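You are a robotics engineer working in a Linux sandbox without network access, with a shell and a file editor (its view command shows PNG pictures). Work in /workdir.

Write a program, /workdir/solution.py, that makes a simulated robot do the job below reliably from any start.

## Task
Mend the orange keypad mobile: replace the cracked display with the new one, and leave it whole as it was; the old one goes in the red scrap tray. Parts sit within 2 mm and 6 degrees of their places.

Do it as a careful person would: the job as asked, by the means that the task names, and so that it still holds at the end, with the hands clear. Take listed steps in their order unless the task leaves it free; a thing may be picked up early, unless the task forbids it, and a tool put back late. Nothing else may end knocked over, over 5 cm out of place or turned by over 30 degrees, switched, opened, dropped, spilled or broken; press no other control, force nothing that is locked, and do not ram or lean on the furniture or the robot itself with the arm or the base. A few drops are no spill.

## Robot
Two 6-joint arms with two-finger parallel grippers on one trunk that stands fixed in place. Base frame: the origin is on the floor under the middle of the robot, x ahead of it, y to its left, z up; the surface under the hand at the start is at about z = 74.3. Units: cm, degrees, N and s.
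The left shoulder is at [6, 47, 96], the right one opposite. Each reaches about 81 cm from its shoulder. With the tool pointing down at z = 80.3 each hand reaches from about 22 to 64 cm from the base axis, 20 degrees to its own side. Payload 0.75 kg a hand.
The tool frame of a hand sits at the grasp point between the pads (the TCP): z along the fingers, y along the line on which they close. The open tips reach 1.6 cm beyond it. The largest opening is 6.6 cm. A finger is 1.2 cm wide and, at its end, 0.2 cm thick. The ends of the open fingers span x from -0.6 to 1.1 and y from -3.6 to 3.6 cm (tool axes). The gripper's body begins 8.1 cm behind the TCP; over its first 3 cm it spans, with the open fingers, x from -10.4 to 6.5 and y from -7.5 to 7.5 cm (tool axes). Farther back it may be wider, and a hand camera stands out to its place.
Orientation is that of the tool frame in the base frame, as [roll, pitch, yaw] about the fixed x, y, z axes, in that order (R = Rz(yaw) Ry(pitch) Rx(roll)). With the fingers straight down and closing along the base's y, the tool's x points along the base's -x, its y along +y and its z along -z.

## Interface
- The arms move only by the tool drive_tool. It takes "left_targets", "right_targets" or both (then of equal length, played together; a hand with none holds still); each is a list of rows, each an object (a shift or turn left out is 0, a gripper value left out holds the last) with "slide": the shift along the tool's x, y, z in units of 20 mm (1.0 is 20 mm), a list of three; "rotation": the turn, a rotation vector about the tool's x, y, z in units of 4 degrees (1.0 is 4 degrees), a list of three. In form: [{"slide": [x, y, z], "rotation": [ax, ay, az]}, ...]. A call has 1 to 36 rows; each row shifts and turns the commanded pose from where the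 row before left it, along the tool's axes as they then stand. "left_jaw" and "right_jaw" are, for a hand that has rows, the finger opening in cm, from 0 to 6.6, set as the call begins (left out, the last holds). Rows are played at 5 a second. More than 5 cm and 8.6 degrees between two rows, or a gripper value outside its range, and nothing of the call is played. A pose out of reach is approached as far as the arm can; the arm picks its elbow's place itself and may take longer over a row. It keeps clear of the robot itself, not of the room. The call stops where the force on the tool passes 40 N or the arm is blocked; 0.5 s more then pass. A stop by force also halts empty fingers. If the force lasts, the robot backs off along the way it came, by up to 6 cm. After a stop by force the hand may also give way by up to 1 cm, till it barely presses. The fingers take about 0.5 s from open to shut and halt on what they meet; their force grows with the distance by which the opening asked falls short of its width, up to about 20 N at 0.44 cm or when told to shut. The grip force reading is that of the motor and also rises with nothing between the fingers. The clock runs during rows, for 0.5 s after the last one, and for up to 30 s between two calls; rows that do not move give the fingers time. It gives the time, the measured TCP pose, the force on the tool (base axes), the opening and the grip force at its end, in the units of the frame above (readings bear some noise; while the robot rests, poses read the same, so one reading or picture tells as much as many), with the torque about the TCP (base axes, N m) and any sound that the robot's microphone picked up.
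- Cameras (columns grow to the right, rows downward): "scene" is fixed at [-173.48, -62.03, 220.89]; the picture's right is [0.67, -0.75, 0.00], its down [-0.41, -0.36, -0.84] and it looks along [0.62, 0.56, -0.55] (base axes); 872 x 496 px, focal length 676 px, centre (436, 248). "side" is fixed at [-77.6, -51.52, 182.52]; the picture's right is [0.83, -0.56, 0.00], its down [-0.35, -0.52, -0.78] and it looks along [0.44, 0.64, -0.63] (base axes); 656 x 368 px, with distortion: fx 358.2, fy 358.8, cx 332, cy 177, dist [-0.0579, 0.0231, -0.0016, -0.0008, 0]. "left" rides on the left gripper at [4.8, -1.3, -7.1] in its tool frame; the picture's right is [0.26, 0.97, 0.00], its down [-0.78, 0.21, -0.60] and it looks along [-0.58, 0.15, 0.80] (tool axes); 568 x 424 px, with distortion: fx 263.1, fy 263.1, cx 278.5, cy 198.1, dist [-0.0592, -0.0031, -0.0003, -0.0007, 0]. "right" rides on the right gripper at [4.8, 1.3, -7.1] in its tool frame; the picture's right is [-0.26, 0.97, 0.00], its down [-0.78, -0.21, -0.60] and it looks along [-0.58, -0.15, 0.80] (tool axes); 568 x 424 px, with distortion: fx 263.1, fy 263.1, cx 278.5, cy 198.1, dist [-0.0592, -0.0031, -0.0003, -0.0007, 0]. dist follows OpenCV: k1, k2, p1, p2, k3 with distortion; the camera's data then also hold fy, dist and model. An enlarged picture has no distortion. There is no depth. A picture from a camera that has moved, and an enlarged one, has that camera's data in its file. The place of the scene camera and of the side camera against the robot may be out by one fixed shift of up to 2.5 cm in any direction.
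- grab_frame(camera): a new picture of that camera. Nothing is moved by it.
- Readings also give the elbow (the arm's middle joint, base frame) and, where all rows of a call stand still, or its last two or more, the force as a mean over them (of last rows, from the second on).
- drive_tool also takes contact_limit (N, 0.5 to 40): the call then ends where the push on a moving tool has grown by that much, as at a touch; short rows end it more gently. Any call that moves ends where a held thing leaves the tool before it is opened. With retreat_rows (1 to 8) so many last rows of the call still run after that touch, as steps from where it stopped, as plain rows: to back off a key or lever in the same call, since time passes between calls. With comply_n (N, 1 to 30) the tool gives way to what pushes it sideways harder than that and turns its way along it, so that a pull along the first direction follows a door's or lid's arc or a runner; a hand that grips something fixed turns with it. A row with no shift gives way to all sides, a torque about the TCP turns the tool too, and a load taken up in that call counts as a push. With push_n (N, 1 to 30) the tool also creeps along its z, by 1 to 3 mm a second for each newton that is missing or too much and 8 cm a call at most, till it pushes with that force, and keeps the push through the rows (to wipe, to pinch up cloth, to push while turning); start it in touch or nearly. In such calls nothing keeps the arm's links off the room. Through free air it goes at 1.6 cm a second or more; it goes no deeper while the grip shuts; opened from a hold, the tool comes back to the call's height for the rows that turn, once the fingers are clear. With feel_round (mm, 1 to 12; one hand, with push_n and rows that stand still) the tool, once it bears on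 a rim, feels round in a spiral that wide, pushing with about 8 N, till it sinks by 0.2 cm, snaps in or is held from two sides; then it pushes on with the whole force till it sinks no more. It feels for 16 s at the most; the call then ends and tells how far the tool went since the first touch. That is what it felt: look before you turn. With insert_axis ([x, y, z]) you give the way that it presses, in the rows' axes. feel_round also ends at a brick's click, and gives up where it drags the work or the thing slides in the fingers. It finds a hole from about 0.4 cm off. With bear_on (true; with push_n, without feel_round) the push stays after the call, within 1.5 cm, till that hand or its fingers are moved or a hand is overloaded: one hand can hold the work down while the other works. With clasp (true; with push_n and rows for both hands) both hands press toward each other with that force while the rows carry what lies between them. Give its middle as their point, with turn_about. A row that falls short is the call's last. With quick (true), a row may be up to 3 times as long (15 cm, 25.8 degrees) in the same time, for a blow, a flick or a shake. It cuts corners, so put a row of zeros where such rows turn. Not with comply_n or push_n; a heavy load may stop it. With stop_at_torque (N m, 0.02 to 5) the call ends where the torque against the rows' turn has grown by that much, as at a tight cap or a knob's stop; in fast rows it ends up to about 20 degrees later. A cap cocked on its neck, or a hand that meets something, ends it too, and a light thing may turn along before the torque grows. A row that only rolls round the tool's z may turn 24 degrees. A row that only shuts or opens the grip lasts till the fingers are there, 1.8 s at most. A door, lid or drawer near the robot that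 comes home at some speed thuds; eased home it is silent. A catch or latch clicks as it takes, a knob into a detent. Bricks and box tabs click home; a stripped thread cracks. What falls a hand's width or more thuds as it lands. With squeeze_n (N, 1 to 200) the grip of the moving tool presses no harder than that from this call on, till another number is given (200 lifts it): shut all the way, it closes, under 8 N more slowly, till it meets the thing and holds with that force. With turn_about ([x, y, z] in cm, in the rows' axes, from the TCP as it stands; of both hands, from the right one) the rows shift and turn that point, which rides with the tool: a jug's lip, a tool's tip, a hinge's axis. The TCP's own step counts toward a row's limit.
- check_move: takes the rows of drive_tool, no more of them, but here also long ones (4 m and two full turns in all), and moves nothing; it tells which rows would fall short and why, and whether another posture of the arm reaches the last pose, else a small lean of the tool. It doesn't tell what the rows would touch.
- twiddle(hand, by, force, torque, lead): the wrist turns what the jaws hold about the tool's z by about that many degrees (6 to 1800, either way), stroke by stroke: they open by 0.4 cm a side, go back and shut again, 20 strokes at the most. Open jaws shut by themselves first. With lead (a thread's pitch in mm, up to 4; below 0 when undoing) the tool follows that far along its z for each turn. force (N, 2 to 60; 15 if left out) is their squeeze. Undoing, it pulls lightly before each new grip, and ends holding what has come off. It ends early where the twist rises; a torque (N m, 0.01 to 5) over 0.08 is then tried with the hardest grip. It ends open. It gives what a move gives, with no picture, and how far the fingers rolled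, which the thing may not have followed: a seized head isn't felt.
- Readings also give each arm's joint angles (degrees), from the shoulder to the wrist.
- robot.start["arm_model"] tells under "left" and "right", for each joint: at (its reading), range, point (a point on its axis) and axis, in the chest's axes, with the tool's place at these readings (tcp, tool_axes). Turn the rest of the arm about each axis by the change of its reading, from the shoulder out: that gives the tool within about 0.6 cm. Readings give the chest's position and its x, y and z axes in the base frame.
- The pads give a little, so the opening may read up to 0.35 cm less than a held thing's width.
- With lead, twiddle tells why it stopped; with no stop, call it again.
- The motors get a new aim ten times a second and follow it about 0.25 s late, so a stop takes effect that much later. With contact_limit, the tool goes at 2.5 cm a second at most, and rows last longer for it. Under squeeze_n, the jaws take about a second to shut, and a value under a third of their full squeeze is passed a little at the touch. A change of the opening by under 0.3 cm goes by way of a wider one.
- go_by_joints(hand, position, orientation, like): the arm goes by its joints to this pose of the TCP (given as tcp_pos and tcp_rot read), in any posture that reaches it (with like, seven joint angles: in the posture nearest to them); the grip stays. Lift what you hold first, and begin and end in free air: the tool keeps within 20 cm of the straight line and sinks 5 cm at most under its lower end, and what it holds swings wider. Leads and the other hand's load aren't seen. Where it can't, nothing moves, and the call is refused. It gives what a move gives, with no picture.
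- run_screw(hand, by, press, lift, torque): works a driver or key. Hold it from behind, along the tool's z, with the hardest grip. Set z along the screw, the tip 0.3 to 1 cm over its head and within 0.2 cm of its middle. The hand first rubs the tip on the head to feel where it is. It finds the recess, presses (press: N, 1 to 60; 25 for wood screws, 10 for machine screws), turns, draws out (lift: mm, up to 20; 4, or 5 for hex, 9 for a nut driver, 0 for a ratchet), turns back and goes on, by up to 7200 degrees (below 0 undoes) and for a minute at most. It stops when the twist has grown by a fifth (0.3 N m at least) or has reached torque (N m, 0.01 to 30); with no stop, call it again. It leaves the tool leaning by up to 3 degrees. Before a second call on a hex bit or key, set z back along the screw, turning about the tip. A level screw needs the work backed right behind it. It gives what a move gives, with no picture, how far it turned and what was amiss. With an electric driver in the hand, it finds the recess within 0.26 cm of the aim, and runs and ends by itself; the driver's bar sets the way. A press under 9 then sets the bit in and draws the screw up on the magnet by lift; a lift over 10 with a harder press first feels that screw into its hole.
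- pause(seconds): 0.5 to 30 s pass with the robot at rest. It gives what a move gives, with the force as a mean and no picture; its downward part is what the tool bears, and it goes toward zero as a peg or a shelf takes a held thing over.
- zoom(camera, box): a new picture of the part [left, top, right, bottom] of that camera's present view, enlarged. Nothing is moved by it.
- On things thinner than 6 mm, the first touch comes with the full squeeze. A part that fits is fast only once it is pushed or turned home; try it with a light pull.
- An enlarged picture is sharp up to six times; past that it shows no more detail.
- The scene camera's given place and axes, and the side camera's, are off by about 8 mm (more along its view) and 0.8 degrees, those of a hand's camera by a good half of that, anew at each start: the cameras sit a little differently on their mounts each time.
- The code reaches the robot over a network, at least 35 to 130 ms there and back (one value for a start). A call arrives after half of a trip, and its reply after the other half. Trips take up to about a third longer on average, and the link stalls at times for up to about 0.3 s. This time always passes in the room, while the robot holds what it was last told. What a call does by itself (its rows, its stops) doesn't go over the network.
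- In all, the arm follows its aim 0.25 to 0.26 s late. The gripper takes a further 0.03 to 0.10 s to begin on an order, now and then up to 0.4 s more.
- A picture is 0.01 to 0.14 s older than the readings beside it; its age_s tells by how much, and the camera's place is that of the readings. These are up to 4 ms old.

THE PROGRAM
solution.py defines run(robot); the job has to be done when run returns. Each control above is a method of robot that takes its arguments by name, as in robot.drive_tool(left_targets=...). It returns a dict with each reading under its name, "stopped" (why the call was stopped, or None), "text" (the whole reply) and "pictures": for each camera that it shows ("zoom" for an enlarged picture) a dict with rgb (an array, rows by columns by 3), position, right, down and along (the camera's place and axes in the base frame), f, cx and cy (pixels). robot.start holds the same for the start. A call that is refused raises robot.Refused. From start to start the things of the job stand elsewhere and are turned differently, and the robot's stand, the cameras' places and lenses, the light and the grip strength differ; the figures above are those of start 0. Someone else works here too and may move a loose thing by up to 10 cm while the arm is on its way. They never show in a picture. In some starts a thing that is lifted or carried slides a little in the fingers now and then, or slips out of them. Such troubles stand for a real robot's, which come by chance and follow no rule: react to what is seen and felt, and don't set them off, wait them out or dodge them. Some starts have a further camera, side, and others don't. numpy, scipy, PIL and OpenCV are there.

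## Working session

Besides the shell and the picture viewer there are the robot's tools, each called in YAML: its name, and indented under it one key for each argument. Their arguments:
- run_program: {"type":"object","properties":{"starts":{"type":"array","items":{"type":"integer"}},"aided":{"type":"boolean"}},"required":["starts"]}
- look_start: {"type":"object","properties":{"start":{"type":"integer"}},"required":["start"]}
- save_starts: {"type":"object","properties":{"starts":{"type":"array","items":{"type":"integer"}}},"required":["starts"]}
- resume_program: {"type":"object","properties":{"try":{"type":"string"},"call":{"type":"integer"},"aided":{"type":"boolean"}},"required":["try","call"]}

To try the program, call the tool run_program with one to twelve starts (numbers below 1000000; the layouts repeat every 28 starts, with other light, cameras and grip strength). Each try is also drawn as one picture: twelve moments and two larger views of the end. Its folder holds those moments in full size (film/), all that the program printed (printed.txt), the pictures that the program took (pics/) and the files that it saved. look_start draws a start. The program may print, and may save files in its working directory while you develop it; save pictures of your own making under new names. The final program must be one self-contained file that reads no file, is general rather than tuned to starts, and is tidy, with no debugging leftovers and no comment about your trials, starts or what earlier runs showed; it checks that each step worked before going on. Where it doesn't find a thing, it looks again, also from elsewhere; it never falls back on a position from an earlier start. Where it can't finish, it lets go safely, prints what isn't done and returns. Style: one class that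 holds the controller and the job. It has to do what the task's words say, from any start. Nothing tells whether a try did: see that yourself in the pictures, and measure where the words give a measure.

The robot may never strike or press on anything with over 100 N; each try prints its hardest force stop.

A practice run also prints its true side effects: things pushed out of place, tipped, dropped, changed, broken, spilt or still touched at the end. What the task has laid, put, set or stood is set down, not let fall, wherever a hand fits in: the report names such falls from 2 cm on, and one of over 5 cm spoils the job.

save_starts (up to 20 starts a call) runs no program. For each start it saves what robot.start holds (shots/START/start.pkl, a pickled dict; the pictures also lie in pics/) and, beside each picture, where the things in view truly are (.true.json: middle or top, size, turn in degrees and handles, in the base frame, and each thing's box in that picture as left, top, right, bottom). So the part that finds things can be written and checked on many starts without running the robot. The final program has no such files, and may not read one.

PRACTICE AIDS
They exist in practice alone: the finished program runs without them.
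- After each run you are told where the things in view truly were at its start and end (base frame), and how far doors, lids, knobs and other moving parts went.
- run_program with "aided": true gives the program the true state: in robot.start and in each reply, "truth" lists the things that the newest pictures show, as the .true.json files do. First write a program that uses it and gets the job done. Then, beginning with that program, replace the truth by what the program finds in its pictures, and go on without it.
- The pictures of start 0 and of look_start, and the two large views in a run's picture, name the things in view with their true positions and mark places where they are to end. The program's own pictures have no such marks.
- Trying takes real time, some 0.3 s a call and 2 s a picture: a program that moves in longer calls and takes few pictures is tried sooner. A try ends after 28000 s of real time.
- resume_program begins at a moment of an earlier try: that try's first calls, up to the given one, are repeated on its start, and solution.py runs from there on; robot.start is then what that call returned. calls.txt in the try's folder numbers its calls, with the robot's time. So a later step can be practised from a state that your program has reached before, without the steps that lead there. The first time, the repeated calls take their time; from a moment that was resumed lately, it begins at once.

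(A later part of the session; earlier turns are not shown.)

```bash
cd /workdir; grep -v "^fix" runs/017_start0/log.txt | cut -c1-200
```

```text
   T board 0.0,0.0 z0.9..1.4 y0 t0 | battery -2.8,0.0 z1.0..2.1 y0 t0 | speaker 3.4,0.0 z1.0..2.0 y0 t0 | camera 5.2,0.0 z1.0..2.0 y0 t0 | frame 0.0,0.0 z0.3..1.8 y0 t0 | cover -1.8,-16.9 z-2.0..-1.1 
MOVE battery
down t=45.8 tip [-2.77 -0.02  1.73] w 5.01 0.0 F [ 1.2 -1.3  1.2] e [-0.1 -0.2 -0.3  0.2 -0.  -0.1]
shut t=47.3 tip [-2.74 -0.01  1.69] w 3.92 20.1 F [ 4.1 -3.4  0.9] e [-0.  -1.3 -0.5 -0.1  0.1  0.1]
up t=49.5 tip [-2.81 -0.01  3.09] w 3.92 19.8 F [ 0.4  0.2 -4.8] e [ 0.  -2.4 -0.9 -0.1  0.2  0.4]
   T battery -2.9,0.0 z2.4..3.5 y0 t0 | frame 0.0,0.0 z0.3..1.8 y0 t0
set t=55.2 tip [  8.64 -16.92  -1.34] w 3.92 19.2 F [-3.6  6.3  4.9] e [-0.  -0.5 -0.5 -0.1 -0.7  0. ]
   T battery 8.5,-16.9 z-2.0..-1.0 y0 t0
MOVE speaker
down t=66.4 tip [3.43 0.23 1.65] w 4.0 0.1 F [ 7.  -6.8 -1.5] e [ 0.3 -2.6  0.6 -0.   0.1  0.4]
shut t=68.0 tip [3.49 0.03 1.65] w 2.93 20.1 F [-2.5  2.5 -0.6] e [-0.2 -1.2 -0.6  0.  -0.1 -0.1]
up t=70.1 tip [3.58 0.11 2.95] w 2.93 20.3 F [ 3.  -2.2 -3.1] e [ 0.1 -2.8 -0.3 -0.3  0.1  0.5]
   T speaker 3.6,0.1 z2.4..3.4 y0 t0 | frame 0.0,0.0 z0.3..1.8 y0 t0
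set t=75.2 tip [-10.89  -1.92  -1.4 ] w 2.93 20.0 F [-4.2  2.9  2.5] e [-0.1 -0.4 -0.2  0.2 -0.5 -0.1]
   T speaker -10.9,-1.9 z-2.0..-1.0 y0 t0
MOVE camera
down t=85.2 tip [ 5.21 -0.03  1.64] w 2.19 0.1 F [ 7.8 -8.6 -0.8] e [-0.1 -2.  -0.6 -0.1  0.1  0.4]
shut t=86.8 tip [ 5.18 -0.06  1.63] w 1.11 19.9 F [ 3.8 -3.  -0.3] e [-0.  -1.  -1.1  0.   0.4 -0.2]
up t=89.0 tip [ 5.17 -0.13  2.95] w 1.11 19.8 F [ 1.3 -1.7 -3.9] e [-0.  -2.2 -1.3 -0.2  0.6  0.4]
   T camera 5.1,-0.1 z2.3..3.3 y0 t1 | frame 0.0,0.0 z0.3..1.8 y0 t0
set t=94.1 tip [-11.01   3.17  -1.42] w 1.11 19.7 F [-6.   3.6  5.6] e [ 0.2 -0.6 -0.2 -0.  -0.9 -0.2]
   T camera -11.0,3.2 z-2.0..-1.1 y0 t0
   T board 0.0,0.0 z0.9..1.3 y0 t0 | battery 8.5,-16.9 z-2.0..-1.0 y0 t0 | speaker -10.9,-1.9 z-2.0..-1.0 y0 t0 | camera -11.0,3.2 z-2.0..-1.1 y0 t0 | frame 0.0,0.0 z0.3..1.8 y0 t0 | cover -1.8,-16.9 
CK frame call 109
MOVE frame
down t=114.2 tip [-0.01 -0.12  0.59] w 6.61 0.1 F [ 1.5 -1.4 -3.2] e [-0.  -2.6 -0.3  0.2  0.1 -0.1]
  ! 115.7 None ['heard: pop']
shut t=115.7 tip [ 0.03 -0.06  0.67] w 5.37 19.7 F [-2.6  2.2  0.1] e [ 0.  -1.3 -0.4  0.  -0.1 -0.1]
up t=118.1 tip [0.13 0.11 2.26] w 5.37 20.1 F [-0.3  0.5 -3.8] e [ 0.  -3.   0.2 -0.  -0.2  0.3]
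   T frame 0.2,0.1 z1.9..3.4 y0 t0
set t=122.8 tip [-4.96 -9.35 -1.72] w 5.37 19.8 F [-5.4  6.   5.1] e [ 0.1 -0.4 -0.4 -0.4 -0.7  0.2]
   T frame -5.0,-9.4 z-2.0..-0.6 y0 t0
   T board 0.0,0.0 z0.9..1.3 y0 t0 | battery 8.5,-16.9 z-2.0..-1.0 y0 t0 | speaker -10.9,-1.9 z-2.0..-1.0 y0 t0 | camera -11.0,3.2 z-2.0..-1.1 y0 t0 | frame -5.0,-9.4 z-2.0..-0.6 y0 t0 | cover -1.8,-1
CK board call 143
MOVE board
down t=142.5 tip [ 1.23 -0.09  1.22] w 3.96 0.0 F [ 4.5 -5.2 -2.9] e [-0.3 -2.3  0.3  0.1 -0.3 -0.4]
shut t=144.1 tip [ 1.22 -0.04  1.26] w 3.01 20.2 F [-1.   2.4  0.3] e [ 0.  -1.3 -0.4  0.1 -0.1  0.1]
up t=146.1 tip [1.27 0.09 2.42] w 3.01 20.1 F [ 2.8 -1.4 -3.1] e [ 0.  -2.7 -0.   0.  -0.3  0.1]
   T board 0.0,0.1 z2.1..2.6 y0 t0 | frame -5.0,-9.4 z-2.0..-0.6 y0 t0
set t=150.3 tip [-3.91  8.23 -1.7 ] w 3.01 20.2 F [-8.6  6.8  3.6] e [ 0.2 -0.9  0.2 -0.5 -0.9  0.1]
   T board -5.1,8.2 z-2.0..-1.6 y0 t0
   T board -5.1,8.2 z-2.0..-1.6 y0 t0 | battery 8.5,-16.9 z-2.0..-1.0 y0 t0 | speaker -10.9,-1.9 z-2.0..-1.0 y0 t0 | camera -11.0,3.2 z-2.0..-1.1 y0 t0 | frame -5.0,-9.4 z-2.0..-0.6 y0 t0 | cover -1.8
CK old call 176
MOVE old
down t=168.9 tip [ 3.22 -0.02  0.51] w 5.18 0.1 F [-3.6  3.4  7.2] e [-0.  -0.5  0.4 -0.2 -0.8  0.3]
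shut t=170.5 tip [ 3.26 -0.    0.52] w 4.11 19.8 F [-1.   0.7  0.3] e [ 0.  -1.4 -0.4 -0.1 -0.1  0. ]
up t=172.7 tip [ 3.26 -0.03  1.76] w 4.11 19.8 F [ 0.  -0.5 -4.1] e [ 0.  -3.1  0.4 -0.2 -0.9  0.3]
   T frame -5.0,-9.4 z-2.0..-0.6 y0 t0 | old 3.2,0.0 z1.6..2.2 y0 t1
set t=177.0 tip [ 7.15 -9.6  -1.79] w 4.11 19.9 F [-3.6  4.9  4.5] e [-0.3 -0.3 -0.5 -0.2 -0.4 -0.1]
   T old 7.0,-9.6 z-2.0..-1.5 y0 t0
   T board -5.1,8.2 z-2.0..-1.6 y0 t0 | battery 8.5,-16.9 z-2.0..-1.0 y0 t0 | speaker -10.9,-1.9 z-2.0..-1.0 y0 t0 | camera -11.0,3.2 z-2.0..-1.1 y0 t0 | frame -5.0,-9.4 z-2.0..-0.6 y0 t0 | cover -1.8
CK empty call 208
```

```bash
cd /workdir && ls && ls dev runs && cat b.sh mk.sh && wc -l dev/*.py && cat dev/head.py dev/vis.py
```

```text
b.sh
d7.pkl
dev
fing.py
fits7.pkl
lay.py
m.png
m2.png
mk.sh
mont.py
pics
plot.py
runs
shots
solution.py
start0
t.py
top.py
dev:
core.py
dbg.py
devbase.py
e1.py
e10.py
e11.py
e12.py
e2.py
e3.py
e4.py
e5.py
e6.py
e7.py
e8.py
e9.py
head.py
kin.py
lib0.py
model.py
servo0.py
vis.py
vis0.py

runs:
003_start0
004_start0
005_start0
006_start0
007_start0
007_start1
008_start0
009_start0
010_start0
011_start0
012_start0
013_start0
014_start0
015_start0
016_start0
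016_start1
016_start2
016_start3
016_start4
016_start5
016_start6
016_start7
017_start0
# sh b.sh exp.py [rundir ckname]
cat dev/head.py dev/vis.py dev/model.py dev/core.py dev/dbg.py dev/devbase.py > solution.py
if [ -n "$2" ]; then python3 -c "
import pickle,sys,glob
n,s=pickle.load(open(glob.glob('runs/$2*/cks.pkl')[0],'rb'))['$3']; print('STATE=%r'%s); print('resume at call',n,file=sys.stderr)" >> solution.py; else echo "STATE=None" >> solution.py; fi
cat $1 >> solution.py
cat dev/head.py dev/vis.py dev/model.py dev/core.py dev/dbg.py dev/devbase.py > t.py; cat >> t.py; python3 t.py
  168 dev/core.py
   60 dev/dbg.py
   56 dev/devbase.py
   17 dev/e1.py
   45 dev/e10.py
   37 dev/e11.py
   32 dev/e12.py
   20 dev/e2.py
   16 dev/e3.py
   18 dev/e4.py
   12 dev/e5.py
   23 dev/e6.py
   32 dev/e7.py
   28 dev/e8.py
   12 dev/e9.py
    4 dev/head.py
   26 dev/kin.py
   48 dev/lib0.py
   15 dev/model.py
   35 dev/servo0.py
  170 dev/vis.py
   41 dev/vis0.py
  915 total
from types import SimpleNamespace as NS
import cv2
import numpy as np
from scipy.spatial.transform import Rotation as Ro
from types import SimpleNamespace as NS
inv=np.linalg.inv
def pose(R=None,p=(0,0,0)):
    T=np.eye(4); T[:3,3]=p
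    if R is not None: T[:3,:3]=R
    return T
def rotv(v): return cv2.Rodrigues(np.asarray(v,float))[0]
def rz(d): return rotv([0,0,np.radians(d)])
def log_rot(R): return Ro.from_matrix(R).as_rotvec()
def app(T,X): return np.asarray(X,float)@T[:3,:3].T+T[:3,3]
def twist(x): return pose(rotv(np.radians(x[3:])),x[:3])
def untwist(T): return np.r_[T[:3,3],np.degrees(log_rot(T[:3,:3]))]
def unit(v): return v/np.maximum(np.linalg.norm(v,axis=-1,keepdims=True),1e-9)

def picture(p):
    pic=NS(raw=p['rgb'],f=np.array([p['f'],p.get('fy',p['f'])]),c=np.array([p['cx'],p['cy']],float)-0.5,
           k=np.array(p.get('dist',[0]*5),float),size=np.array(p['rgb'].shape[1::-1]),hidden=None)
    pic.given=pose(Ro.from_matrix(np.array([p['right'],p['down'],p['along']]).T).as_matrix(),p['position'])
    rgb=p['rgb'].astype(np.float32); small=rgb[::3,::3].reshape(-1,3)
    mat=small[(small[:,2]>1.3*small[:,0])&(small[:,1]>1.12*small[:,0])&(small[:,2]>45)]
    gain=COLOURS['mat'][0]/np.median(mat,axis=0) if len(mat)>300 else np.ones(3)
    pic.rgb=rgb*gain.astype(np.float32); pic.gain=gain
    return pic
def project(pic,X):
    z=np.maximum(X[...,2],1e-3); x=X[...,0]/z; y=X[...,1]/z; r2=np.minimum(x*x+y*y,3.0); k=pic.k
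    g=1+r2*(k[0]+r2*k[1])
    return np.stack([x*g+2*k[2]*x*y+k[3]*(r2+2*x*x),y*g+k[2]*(r2+2*y*y)+2*k[3]*x*y],-1)*pic.f+pic.c
def rays(pic,uv):
    uv=np.asarray(uv,float); d=np.concatenate([(uv-pic.c)/pic.f,np.ones(uv.shape[:-1]+(1,))],-1)
    for _ in range(6 if pic.k.any() else 0):
        d[...,:2]+=(uv-project(pic,d))/pic.f
    return d
def sample(img,uv):
    uv=uv.astype(np.float32)
    return cv2.remap(img,uv[...,0],uv[...,1],cv2.INTER_LINEAR,borderMode=cv2.BORDER_REPLICATE)

def block(colour,x,y,z,corner=0.05,bevel=0.0,edges='tb'):
    return NS(colour=colour,lo=np.array([x[0],y[0],z[0]],float),hi=np.array([x[1],y[1],z[1]],float),round=False,corner=corner,bevel=bevel,edges=edges)
def patch(colour,x,y,z,edges='t'): return block(colour,x,y,(z-0.01,z+0.003),0.02,0,edges)
def disc(colour,x,y,z,r,ry=None,edges='t'):
    ry=ry or r; b=patch(colour,(x-r,x+r),(y-ry,y+ry),z,edges); b.round=True
    return b
def shape(solids,step=0.2):
    P,T,N,B,O=[],[],[],[],[]
    for i,s in enumerate(solids):
        c,h=(s.lo+s.hi)/2,(s.hi-s.lo)/2
        for face in s.edges:
            up=1 if face=='t' else -1; z=c[2]+up*(h[2]-s.bevel)
            if s.round:
                a=np.linspace(0,2*np.pi,max(4,int(np.pi*(h[0]+h[1])/step*1.5)),endpoint=False)
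                pts=[((c[0]+h[0]*np.cos(t),c[1]+h[1]*np.sin(t),z),(-h[0]*np.sin(t),h[1]*np.cos(t),0)) for t in a]
            else:
                pts=[]
                for ax in (0,1):
                    half=max(h[ax]-s.corner-0.04,0); n=max(1,int(round(2*half/step)))
                    for t in ((np.arange(n)+.5)/n*2-1)*half:
                        for sg in (1,-1):
                            p=np.array([c[0],c[1],z]); p[ax]+=t; p[1-ax]+=sg*(h[1-ax]-s.bevel)
                            d=np.zeros(3); d[ax]=sg*(1 if ax else -1)
                            pts.append((p,d))
            for p,d in pts: P.append(p); T.append(d); B.append(s.bevel); O.append(i); N.append(up)
    names=list(COLOURS)
    T=unit(np.array(T,float).reshape(-1,3))
    return NS(solids=solids,lo=np.array([s.lo for s in solids]),hi=np.array([s.hi for s in solids]),round=np.array([s.round for s in solids]),
              colour=np.array([names.index(s.colour) for s in solids]),P=np.array(P).reshape(-1,3),T=T,bevel=np.array(B),owner=np.array(O,int),
              out=np.cross(T,[0,0,1.0]),up=np.array(N,float))
def cast(scene,d):
    """scene: list of (shape, camera-from-shape). Returns depth, colour index and (part, solid) of the first hit."""
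    n=len(d); depth=np.full(n,1e6); colour=np.full(n,-1); part=np.full(n,-1); solid=np.full(n,-1)
    for k,(sh,T) in enumerate(scene):
        o=(-T[:3,3]@T[:3,:3]).astype(np.float32); v=(d@T[:3,:3]).astype(np.float32); v[np.abs(v)<1e-7]=1e-7
        a=(sh.lo.min(0)-o)/v; b=(sh.hi.max(0)-o)/v
        idx=np.flatnonzero(np.minimum(a,b).max(1)<=np.maximum(a,b).min(1))
        if not len(idx): continue
        v=v[idx]; t0=np.full((len(idx),len(sh.lo)),-1e9,np.float32); t1=-t0
        for ax in range(3):
            a=(sh.lo[:,ax]-o[ax]).astype(np.float32)/v[:,ax,None]; b=(sh.hi[:,ax]-o[ax]).astype(np.float32)/v[:,ax,None]
            t0=np.maximum(t0,np.minimum(a,b)); t1=np.minimum(t1,np.maximum(a,b))
        hit=(t0<=t1)&(t0>0)
        r=sh.round
        if r.any():
            q=(o[:2]+t0[:,r,None]*v[:,None,:2]-(sh.lo+sh.hi)[r,:2]/2)/((sh.hi-sh.lo)[r,:2]/2)
            hit[:,r]&=(q*q).sum(-1)<=1
        t0=np.where(hit,t0-1e-5*np.arange(len(sh.lo)),1e6); j=t0.argmin(1); t=t0[np.arange(len(j)),j]
        m=t<depth[idx]-1e-4; idx=idx[m]; depth[idx]=t[m]; colour[idx]=sh.colour[j[m]]; part[idx]=k; solid[idx]=j[m]
    return depth,colour,part,solid
def contrast_table():
    c=np.array([v[0] for v in COLOURS.values()],float); s=np.array([v[1] for v in COLOURS.values()])
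    W=np.zeros((len(c),len(c),3)); Q=np.zeros((len(c),len(c)))
    for i in range(len(c)):
        for j in range(len(c)):
            if i!=j:
                S=14**2*np.eye(3)+s[i]**2*np.outer(c[i],c[i])+s[j]**2*np.outer(c[j],c[j])
                w=np.linalg.solve(S,c[i]-c[j]); Q[i,j]=np.sqrt(w@(c[i]-c[j])); W[i,j]=w/Q[i,j]**2
    return W,Q
def visible_edges(pic,scene,moving,gap=1.6):
    """Edge points of the moving members of the scene that part two colours in this view (camera frame)."""
    X,Tn,key=[],[],[]
    for k in moving:
        sh,T=scene[k]
        if not len(sh.P): continue
        P=app(T,sh.P); t=sh.T@T[:3,:3].T; outw=sh.out@T[:3,:3].T+sh.up[:,None]*T[:3,2]
        side=unit(np.cross(t,P)); side*=np.sign((side*outw).sum(1))[:,None]
        X.append(P+side*sh.bevel[:,None]); Tn.append(t); key.append(np.c_[np.full(len(P),k),sh.owner,np.arange(len(P))])
    X,Tn,key=np.vstack(X),np.vstack(Tn),np.vstack(key)
    uv=project(pic,X)
    ok=(X[:,2]>2)&(uv>4).all(1)&(uv<pic.size-5).all(1)&((X[:,:2]**2).sum(1)<2.4*X[:,2]**2)
    if pic.hidden is not None:
        i=np.clip(uv.round().astype(int),0,pic.size-1); ok&=pic.hidden[i[:,1],i[:,0]]==0
    X,Tn,key,uv=X[ok],Tn[ok],key[ok],uv[ok]
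    t=unit(project(pic,X+0.01*Tn)-uv); n=np.c_[-t[:,1],t[:,0]]
    off=np.array([-gap,gap])
    d=rays(pic,(uv[:,None]+n[:,None]*off[:,None]).reshape(-1,2))
    depth,colour,part,solid=[a.reshape(-1,2) for a in cast(scene,d)]
    own=(part==key[:,:1])&(solid==key[:,1:2])&(np.abs(depth-X[:,2:])<0.5)
    ok=own.any(1)&(depth.min(1)>X[:,2]-0.5)&(colour.min(1)>=0)&(colour[:,0]!=colour[:,1])
    front=(~own)&(depth<X[:,2:]-0.25)
    ok&=~front.any(1)
    quality=CONTRAST[1][colour[:,1],colour[:,0]]; ok&=quality>1.3
    return NS(X=X[ok],uv=uv[ok],n=n[ok],t=t[ok],w=CONTRAST[0][colour[ok,1],colour[ok,0]].astype(np.float32),key=key[ok],colour=colour[ok],quality=quality[ok],T=Tn[ok])
def responses(pic,e,reach):
    off=np.arange(-reach-2,reach+2.01,0.5)
    uv=e.uv[:,None]+e.n[:,None]*off[:,None]
    prof=sum(sample(pic.rgb,uv+e.t[:,None]*s) for s in (-1,0,1))/3
    prof=(prof*e.w[:,None]).sum(2)
    g=(prof[:,8:]-prof[:,:-8])*0.3+(prof[:,6:-2]-prof[:,2:-6])*0.7
    return off[4:-4],g
def edge_offsets(pic,e,reach):
    off,g=responses(pic,e,reach)
    peak=(g[:,1:-1]>=g[:,:-2])&(g[:,1:-1]>g[:,2:])&(g[:,1:-1]>0.16)
    score=np.where(peak,np.minimum(g[:,1:-1],0.9)*np.exp(-0.7*(off[1:-1]/reach)**2),0)
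    k=score.argmax(1); i=np.arange(len(k)); a,b,c=g[i,k],g[i,k+1],g[i,k+2]
    return off[k+1]+0.25*(a-c)/np.minimum(a-2*b+c,-1e-6),score[i,k]>0,b
def edge_jacobian(pic,e,T):
    """Pixels along each edge's normal for 1 cm or 1 degree of the frame T (camera from frame)."""
    arm=e.X-T[:3,3]; moves=[np.tile(T[:3,i],(len(arm),1)) for i in range(3)]+[np.cross(T[:3,i],arm)*np.pi/180 for i in range(3)]
    return np.stack([((project(pic,e.X+1e-3*m)-e.uv)*e.n).sum(1)*1e3 for m in moves],1)
def moved(scene,moving,D): return [(s,D@T if k in moving else T) for k,(s,T) in enumerate(scene)]
def refine(pic,scene,moving,T0,sigma,reaches=(5,3,2,2)):
    """Fit the frame T0 (camera from frame), with which the moving members go, to the picture's edges."""
    T=T0.copy(); prior=np.diag(1/np.asarray(sigma,float)**2); out=NS(T=T,share=0.0,n=0,cov=inv(prior),rms=9.0)
    for reach in reaches:
        e=visible_edges(pic,moved(scene,moving,T@inv(T0)),moving)
        if len(e.X)<8: return out
        r,found,strength=edge_offsets(pic,e,reach); J=edge_jacobian(pic,e,T)
        x0=untwist(inv(T0)@T); x=np.zeros(6)
        for scale in (reach,reach/2,max(reach/4,0.6),max(reach/5,0.6)):
            w=found*np.minimum(strength,0.7)/0.7/(1+((r-J@x)/scale)**2)**2/1.2**2
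            H=J.T@(J*w[:,None])+prior; x=np.linalg.solve(H,J.T@(w*r)-prior@x0)
        T=T@twist(x); res=r-J@x; good=found&(np.abs(res)<1.0)
        out=NS(T=T,share=good.mean(),n=int(good.sum()),cov=inv(H),rms=float(np.sqrt(np.mean(res[good]**2))) if good.any() else 9.0,e=e,res=res,good=good,found=found,r=r)
    return out
def search(pic,scene,moving,T0,span,turns=(0,),keep=1):
    """Best shifts (along the frame's x and y, up to span cm) and turns about its z, by summed edge contrast."""
    e=visible_edges(pic,scene,moving)
    if len(e.X)<8: return [T0]
    pick=np.linspace(0,len(e.X)-1,min(len(e.X),260)).astype(int)
    L,D,w=app(inv(T0),e.X[pick]),e.T[pick]@T0[:3,:3],e.w[pick]
    px_cm=pic.f[0]/np.median(e.X[:,2]); blur=float(np.clip(max(np.max(span),0.1)*px_cm/9,1.2,5.0)); step=blur*1.2/px_cm
    img=cv2.GaussianBlur(pic.rgb,(0,0),blur*0.6)
    gx,gy=[np.arange(-np.ceil(s/step),np.ceil(s/step)+1)*step for s in np.broadcast_to(span,2)]
    shifts=np.stack(np.meshgrid(gx,gy,[0.0]),-1).reshape(-1,3); found=[]
    for turn in turns:
        R=rz(turn); X=app(T0,(L@R.T)[None]+shifts[:,None]); uv=project(pic,X)
        mid=app(T0,L@R.T); t=unit(project(pic,mid+0.01*D@R.T@T0[:3,:3].T)-project(pic,mid)); n=np.c_[-t[:,1],t[:,0]]*blur
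        g=((sample(img,uv+n)-sample(img,uv-n))*w).sum(2)
        score=np.clip(g,-0.1,0.5).mean(1); k=score.argmax()
        found.append((score[k],T0@pose(R,shifts[k])))
    found.sort(key=lambda a:-a[0])
    return [T for _,T in found[:keep]]
```

```bash
cd /workdir && cat dev/model.py dev/core.py
```

```text
COLOURS={'mat':((80,130,168),.25),'metal':((170,160,160),.35),'red':((170,38,38),.3),'orange':((250,125,52),.15),'stripe':((205,90,38),.03),
 'black':((42,40,42),.3),'grey':((95,95,102),.25),'yellow':((250,195,50),.2),'lens':((70,62,58),.3),'white':((215,212,210),.15),
 'green':((50,150,75),.2),'navy':((30,48,90),.25),'flex':((225,135,50),.2),'gold':((190,150,60),.3),'cell':((35,105,65),.25),'wall':((80,115,145),.4)}
CONTRAST=contrast_table()
ZC=2.4
COVER=shape([block('orange',(-6.6,6.6),(-2.7,2.7),(1.55,ZC),0.45,0.08),disc('lens',5.2,0,ZC+.02,0.55)]
  +[patch('stripe',(-5.29+.54*k,-5.07+.54*k),(-1.66,1.66),ZC+.01) for k in range(10)]
  +[disc('lens',x,y,ZC,0.1,edges='') for x in (2.93,3.35,3.77) for y in np.arange(-2.5,3)*.51])
JIG=shape([block('mat',(-40,40),(-30,30),(-3,-2),edges=''),block('wall',(-8.79,8.79),(-3.79,3.79),(-2,-0.06),edges=''),
  block('metal',(-8.8,8.8),(-3.8,3.8),(-0.06,0),0.5,edges='t'),disc('yellow',-4,-3.3,0.04,0.39)]
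  +[block('red',sorted((sx*6.65,sx*7.45)),(-2.2,2.2),(0,0.7),0.1,0.08) for sx in (1,-1)]
  +[block('red',sorted((sx*5.2,sx*6.2)),sorted((sy*2.7,sy*3.2)),(0,0.45),0.1,0.08) for sx in (1,-1) for sy in (1,-1)])
SHELL=shape([block('black',(-6.6,6.6),(-2.7,2.7),(0,0.9),0.45,edges='')])
FRAME=shape([block('grey',(-6.6,6.6),(-2.7,2.7),(0.9,1.55),0.45,edges='')])
SHAPES=dict(shell=SHELL,frame=FRAME,cover=COVER)
JOINTS=[0,1,3,4,5,6]
TIP=pose(None,(0,0,1.6))
def chain(model,chest):
    return NS(q0=np.array(model['at'])[JOINTS],point=np.array(model['point'])[JOINTS]+chest,axis=unit(np.array(model['axis'])[JOINTS]),
              tool=pose(Ro.from_matrix(np.array(model['tool_axes']).T).as_matrix(),np.array(model['tcp'])+chest),range=np.array(model['range'])[JOINTS])
def forward(c,q,jacobian=False):
    T=np.eye(4); axes,points=[],[]
    for a,p,d in zip(c.axis,c.point,np.radians(q-c.q0)):
        axes.append(T[:3,:3]@a); points.append(app(T,p)); R=rotv(a*d); T=T@pose(R,p-R@p)
    T=T@c.tool
    if not jacobian: return T
    return T,np.vstack([np.cross(axes,T[:3,3]-points).T*np.pi/180,np.array(axes).T])
def gap(A,B):
    """Shift (cm) and turn (degrees) from pose A to pose B, in their common frame."""
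    return np.r_[B[:3,3]-A[:3,3],np.degrees(cv2.Rodrigues(B[:3,:3]@A[:3,:3].T)[0].ravel())]
def inverse(c,T,q):
    q=np.array(q,float); w=np.array([1,1,1,.35,.35,.35])
    for _ in range(60):
        A,J=forward(c,q,True); e=gap(A,T)*w; J=J*w[:,None]
        if np.abs(e).max()<1e-4: break
        dq=np.linalg.solve(J.T@J+1e-5*np.eye(6),J.T@e); q+=dq*min(1,15/np.abs(dq).max())
        q[2]=max(q[2],13.0)
    return q
def between(A,B,u):
    g=gap(A,B); return pose(rotv(np.radians(g[3:])*u)@A[:3,:3],A[:3,3]+g[:3]*u)
def finger_edges(width):
    X,T=[],[]
    for s in (1,-1):
        y=width/2
        for a,b,n in (((.49,y,0),(-.49,y,0),14),((1.12,y+1.47,-3),(.49,y+.21,0),12),((-.49,y,0),(-1.55,y+.3,-3),12)):
            a,b=np.array(a)*[1,s,1],np.array(b)*[1,s,1]
            X+=[a+(b-a)*u for u in np.linspace(.1,.9,n)]; T+=[unit(b-a)*s]*n
    return np.array(X),np.array(T)
def finger_mask(pic,camera_from_tip,width):
    mask=np.zeros(pic.size[::-1],np.uint8)
    near=np.array([(.49,0,0),(-.49,0,0),(.49,.21,0),(-.49,.21,0),(1.4,1.9,-4.2),(1.4,.3,-4.2),(-1.95,.4,-4.2),(-1.95,1.9,-4.2)])
    far=np.array([(1.4,1.9,-4.2),(1.4,.3,-4.2),(-1.95,.4,-4.2),(-1.95,1.9,-4.2),(2.6,.2,-5.3),(2.6,3.2,-5.3),(2.6,.2,-8),(2.6,3.2,-8),(-3.3,.4,-8),(-3.3,3.2,-8)])
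    for s in (1,-1):
        for body in (near,far):
            X=app(camera_from_tip,(body+[0,width/2,0])*[1,s,1]); X[:,2]=np.maximum(X[:,2],0.8)
            cv2.fillConvexPoly(mask,cv2.convexHull(np.clip(project(pic,X),-4000,4000).round().astype(np.int32)),1)
    return cv2.dilate(mask,np.ones((9,9),np.uint8))

SAG=np.array([0,-1.3,-0.45,0,-0.1,0]); PLAY=np.array([.2,.95,.5,.35,.35,.25])
class Base:
    def __init__(self,robot):
        self.robot=robot; start=robot.start; self.arms={}
        for i,side in enumerate(('left','right')):
            arm=NS(side=side,chain=chain(start['arm_model'][side],np.array([0,0,96.0])),slot=4+9*i,held=None,last_fix=None,sag=SAG.copy())
            self.arms[side]=arm
        self.read(start)
        for arm in self.arms.values():
            arm.aim=arm.read.copy(); arm.mount=inv(arm.read@TIP)@picture(start['pictures'][arm.side]).given
        self.x=np.zeros(22); self.P=np.diag(np.r_[2,2,.5,6,np.tile([.3,.5,.7,1.5,1.5,3,.2,.2,.2],2)]**2)
        self.parts={}
    def read(self,reply):
        self.reply=reply
        for side,arm in self.arms.items():
            arm.read=pose(Ro.from_euler('xyz',reply[side+'_tcp_rot'],degrees=True).as_matrix(),reply[side+'_tcp_pos'])
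            arm.q=inverse(arm.chain,arm.read,np.array(reply[side+'_joint angles'])[JOINTS])
            arm.width=reply[side+'_grip_width']; arm.force=np.array(reply[side+'_force'])
    def bench(self,x=None):
        x=self.x if x is None else x
        return pose(rz(x[3]),x[:3])
    def tip(self,arm,q=None,x=None):
        x=self.x if x is None else x; k=arm.slot
        return inv(self.bench(x))@pose(None,x[k+6:k+9])@forward(arm.chain,(arm.q if q is None else q)+x[k:k+6])@TIP
    def joints(self,arm,T,q=None):
        k=arm.slot; dq=self.x[k:k+6]
        return inverse(arm.chain,pose(None,-self.x[k+6:k+9])@self.bench()@T@inv(TIP),(arm.q if q is None else q)+dq)-dq
    def play(self,arm,aims,jaw=None,**options):
        rows=[]
        for T in aims:
            d=untwist(inv(arm.aim)@T); n=int(max(np.linalg.norm(d[:3])/4.5,np.linalg.norm(d[3:])/8))+1; A=arm.aim
            for i in range(n):
                B=between(A,T,(i+1)/n); d=untwist(inv(arm.aim)@B); arm.aim=B
                rows.append({'slide':(d[:3]/2).tolist(),'rotation':(d[3:]/4).tolist()})
        if jaw is not None: options[arm.side+'_jaw']=float(jaw)
        for i in range(0,len(rows),36):
            self.read(self.robot.drive_tool(**{arm.side+'_targets':rows[i:i+36]},**options))
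            reset='now the measured' in self.reply['text']
            if reset: arm.aim=arm.read.copy()
            self.note(arm,'play')
            if reset or self.reply['stopped']: return False
        return True
    def note(self,arm,tag): pass
    def glide(self,arm,goals,step=1.5,jaw=None,**options):
        q,A,aims=arm.q,self.tip(arm),[]; path=[]
        for T in goals:
            g=gap(A,T); n=int(max(np.linalg.norm(g[:3])/step,np.linalg.norm(g[3:])/7))+1
            for i in range(n):
                q=self.joints(arm,between(A,T,(i+1)/n),q); path.append(q)
                if q[2]<20 or q[1]>arm.chain.range[1,1]-2: raise RuntimeError('out of reach')
            A=T
        q=arm.q
        for i,nxt in enumerate(path):
            lead=arm.sag+PLAY*np.clip((nxt-q)/0.08,-1,1)
            if i==0 and len(path)>1: aims.append(forward(arm.chain,q+lead))
            aims.append(forward(arm.chain,nxt+lead)); q=nxt
        return self.play(arm,aims,jaw,**options)
    def fly(self,arm,T):
        q=self.joints(arm,T); A=forward(arm.chain,q+arm.sag*0.7)
        self.read(self.robot.go_by_joints(hand=arm.side,position=A[:3,3].tolist(),orientation=Ro.from_matrix(A[:3,:3]).as_euler('xyz',degrees=True).tolist()))
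        arm.aim=A; self.note(arm,'fly')
    def command(self,arm,q):
        A=forward(arm.chain,q)
        self.read(self.robot.go_by_joints(hand=arm.side,position=A[:3,3].tolist(),orientation=Ro.from_matrix(A[:3,:3]).as_euler('xyz',degrees=True).tolist(),like=np.insert(q,2,0).tolist()))
        arm.aim=A; self.note(arm,'command')
    def jaws(self,arm,width,rows=2,**options): self.play(arm,[arm.aim]*rows,width,**options)
    def snap(self,arm,box=None):
        r=self.robot.grab_frame(camera=arm.side) if box is None else self.robot.zoom(camera=arm.side,box=[int(v) for v in box])
        pic=picture(r['pictures'][arm.side if box is None else 'zoom']); self.lasttruth=r.get('truth')
        pic.hidden=finger_mask(pic,inv(arm.mount),arm.width)
        return pic
    def calibrate(self,arm):
        shots=[]
        for width in (2.5,6.6):
            self.jaws(arm,width,3); shots.append((self.snap(arm,(130,50,440,280)),arm.width))
        names=list(COLOURS); w=CONTRAST[0][names.index('mat'),names.index('black')].astype(np.float32)
        M=arm.mount.copy()
        for reach in (45,25,12,6,3,3):
            rows,offs=[],[]
            for pic,width in shots:
                X,T=finger_edges(width); C=inv(M); X=app(C,X); uv=project(pic,X); t=unit(project(pic,X+.01*T@C[:3,:3].T)-uv)
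                e=NS(X=X,uv=uv,t=t,n=np.c_[-t[:,1],t[:,0]],w=np.tile(w,(len(X),1)))
                r,found,_=edge_offsets(pic,e,reach); found&=((uv>3)&(uv<pic.size-4)).all(1)
                rows.append(edge_jacobian(pic,e,C)[found,:3]); offs.append(r[found])
            J,r=np.vstack(rows),np.concatenate(offs); x=np.zeros(3)
            for scale in (reach,reach/2,reach/4,reach/4):
                wt=1/(1+((r-J@x)/scale)**2)**2; x=np.linalg.solve(J.T@(J*wt[:,None])+np.eye(3),J.T@(wt*r))
            M[:3,3]-=x
        share=np.sum(np.abs(r-J@x)<1.2)/(2*len(X))
        self.say('mount',arm.side,M[:3,3],M[:3,3]-arm.mount[:3,3],share)
        arm.mount=M
        return share>0.5
    def say(self,*a): print(*a)
    def scene(self,C): return [(JIG,C)]+[(p.shape,C@p.T) for p in self.parts.values()]
    def fix(self,arm,pic,fixed,span=0.0):
        """Measure where the camera is from the jig and the parts named, and update the arm's calibration."""
        k=arm.slot; now=self.tip(arm)
        if arm.last_fix is not None:
            g=gap(arm.last_fix,now); way=np.linalg.norm(g[:3])+np.linalg.norm(g[3:])/3
            i=np.arange(k+3,k+9); self.P[i,i]+=np.r_[[.03]*3,[.012]*3]**2*(way+.3)*(1+way/15)
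        C0=inv(now@arm.mount); moving=[0]+[i+1 for i,n in enumerate(self.parts) if n in fixed]
        view=lambda x:inv(self.tip(arm,x=x)@arm.mount)
        C=C0
        if span:
            fits=[]
            for dz in ((0,) if span<1 else (-1,-.5,0,.5,1)):
                C=C0@pose(None,(0,0,dz)); C=search(pic,self.scene(C),moving,C,span,(0,) if span<1 else (-6,-3,0,3,6))[0]
                fits.append(refine(pic,self.scene(C),moving,C,[.5,.5,.5,2,2,2],(6,4,3,2)))
            fit=max(fits,key=lambda f:f.n)
        else: fit=refine(pic,self.scene(C),moving,C,[.3,.3,.3,1,1,1],(6,3,2))
        self.shown(pic,[fit],'fix')
        if fit.n<40 or fit.share<0.5: return None
        x=self.x.copy()
        for _ in range(2):
            h=lambda x:untwist(inv(fit.T)@view(x)); r=h(x)
            H=np.stack([(h(x+1e-3*d)-r)*1e3 for d in np.eye(len(x))],1)
            K=self.P@H.T@inv(H@self.P@H.T+fit.cov+np.diag([.008]*3+[.04]*3)**2); x=self.x+K@(-r-H@(self.x-x))
        self.x=x; self.P=self.P-K@H@self.P; arm.last_fix=self.tip(arm)
        self.say('fix',arm.side,'share %.2f n %d'%(fit.share,fit.n),'jump',gap(now,arm.last_fix).round(2),'tip',arm.last_fix[:3,3].round(2))
        return fit
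    def shown(self,pic,fits,tag): pass
def grip_pose(sign,tilt,p):
    """Fingers down, closing along y, leaning by tilt with the camera on the upper (sign * x) side."""
    c,s=np.cos(np.radians(tilt)),np.sin(np.radians(tilt))
    return pose(np.array([[sign*c,0,sign*s],[0,-sign,0],[s,0,-c]]),p)
```

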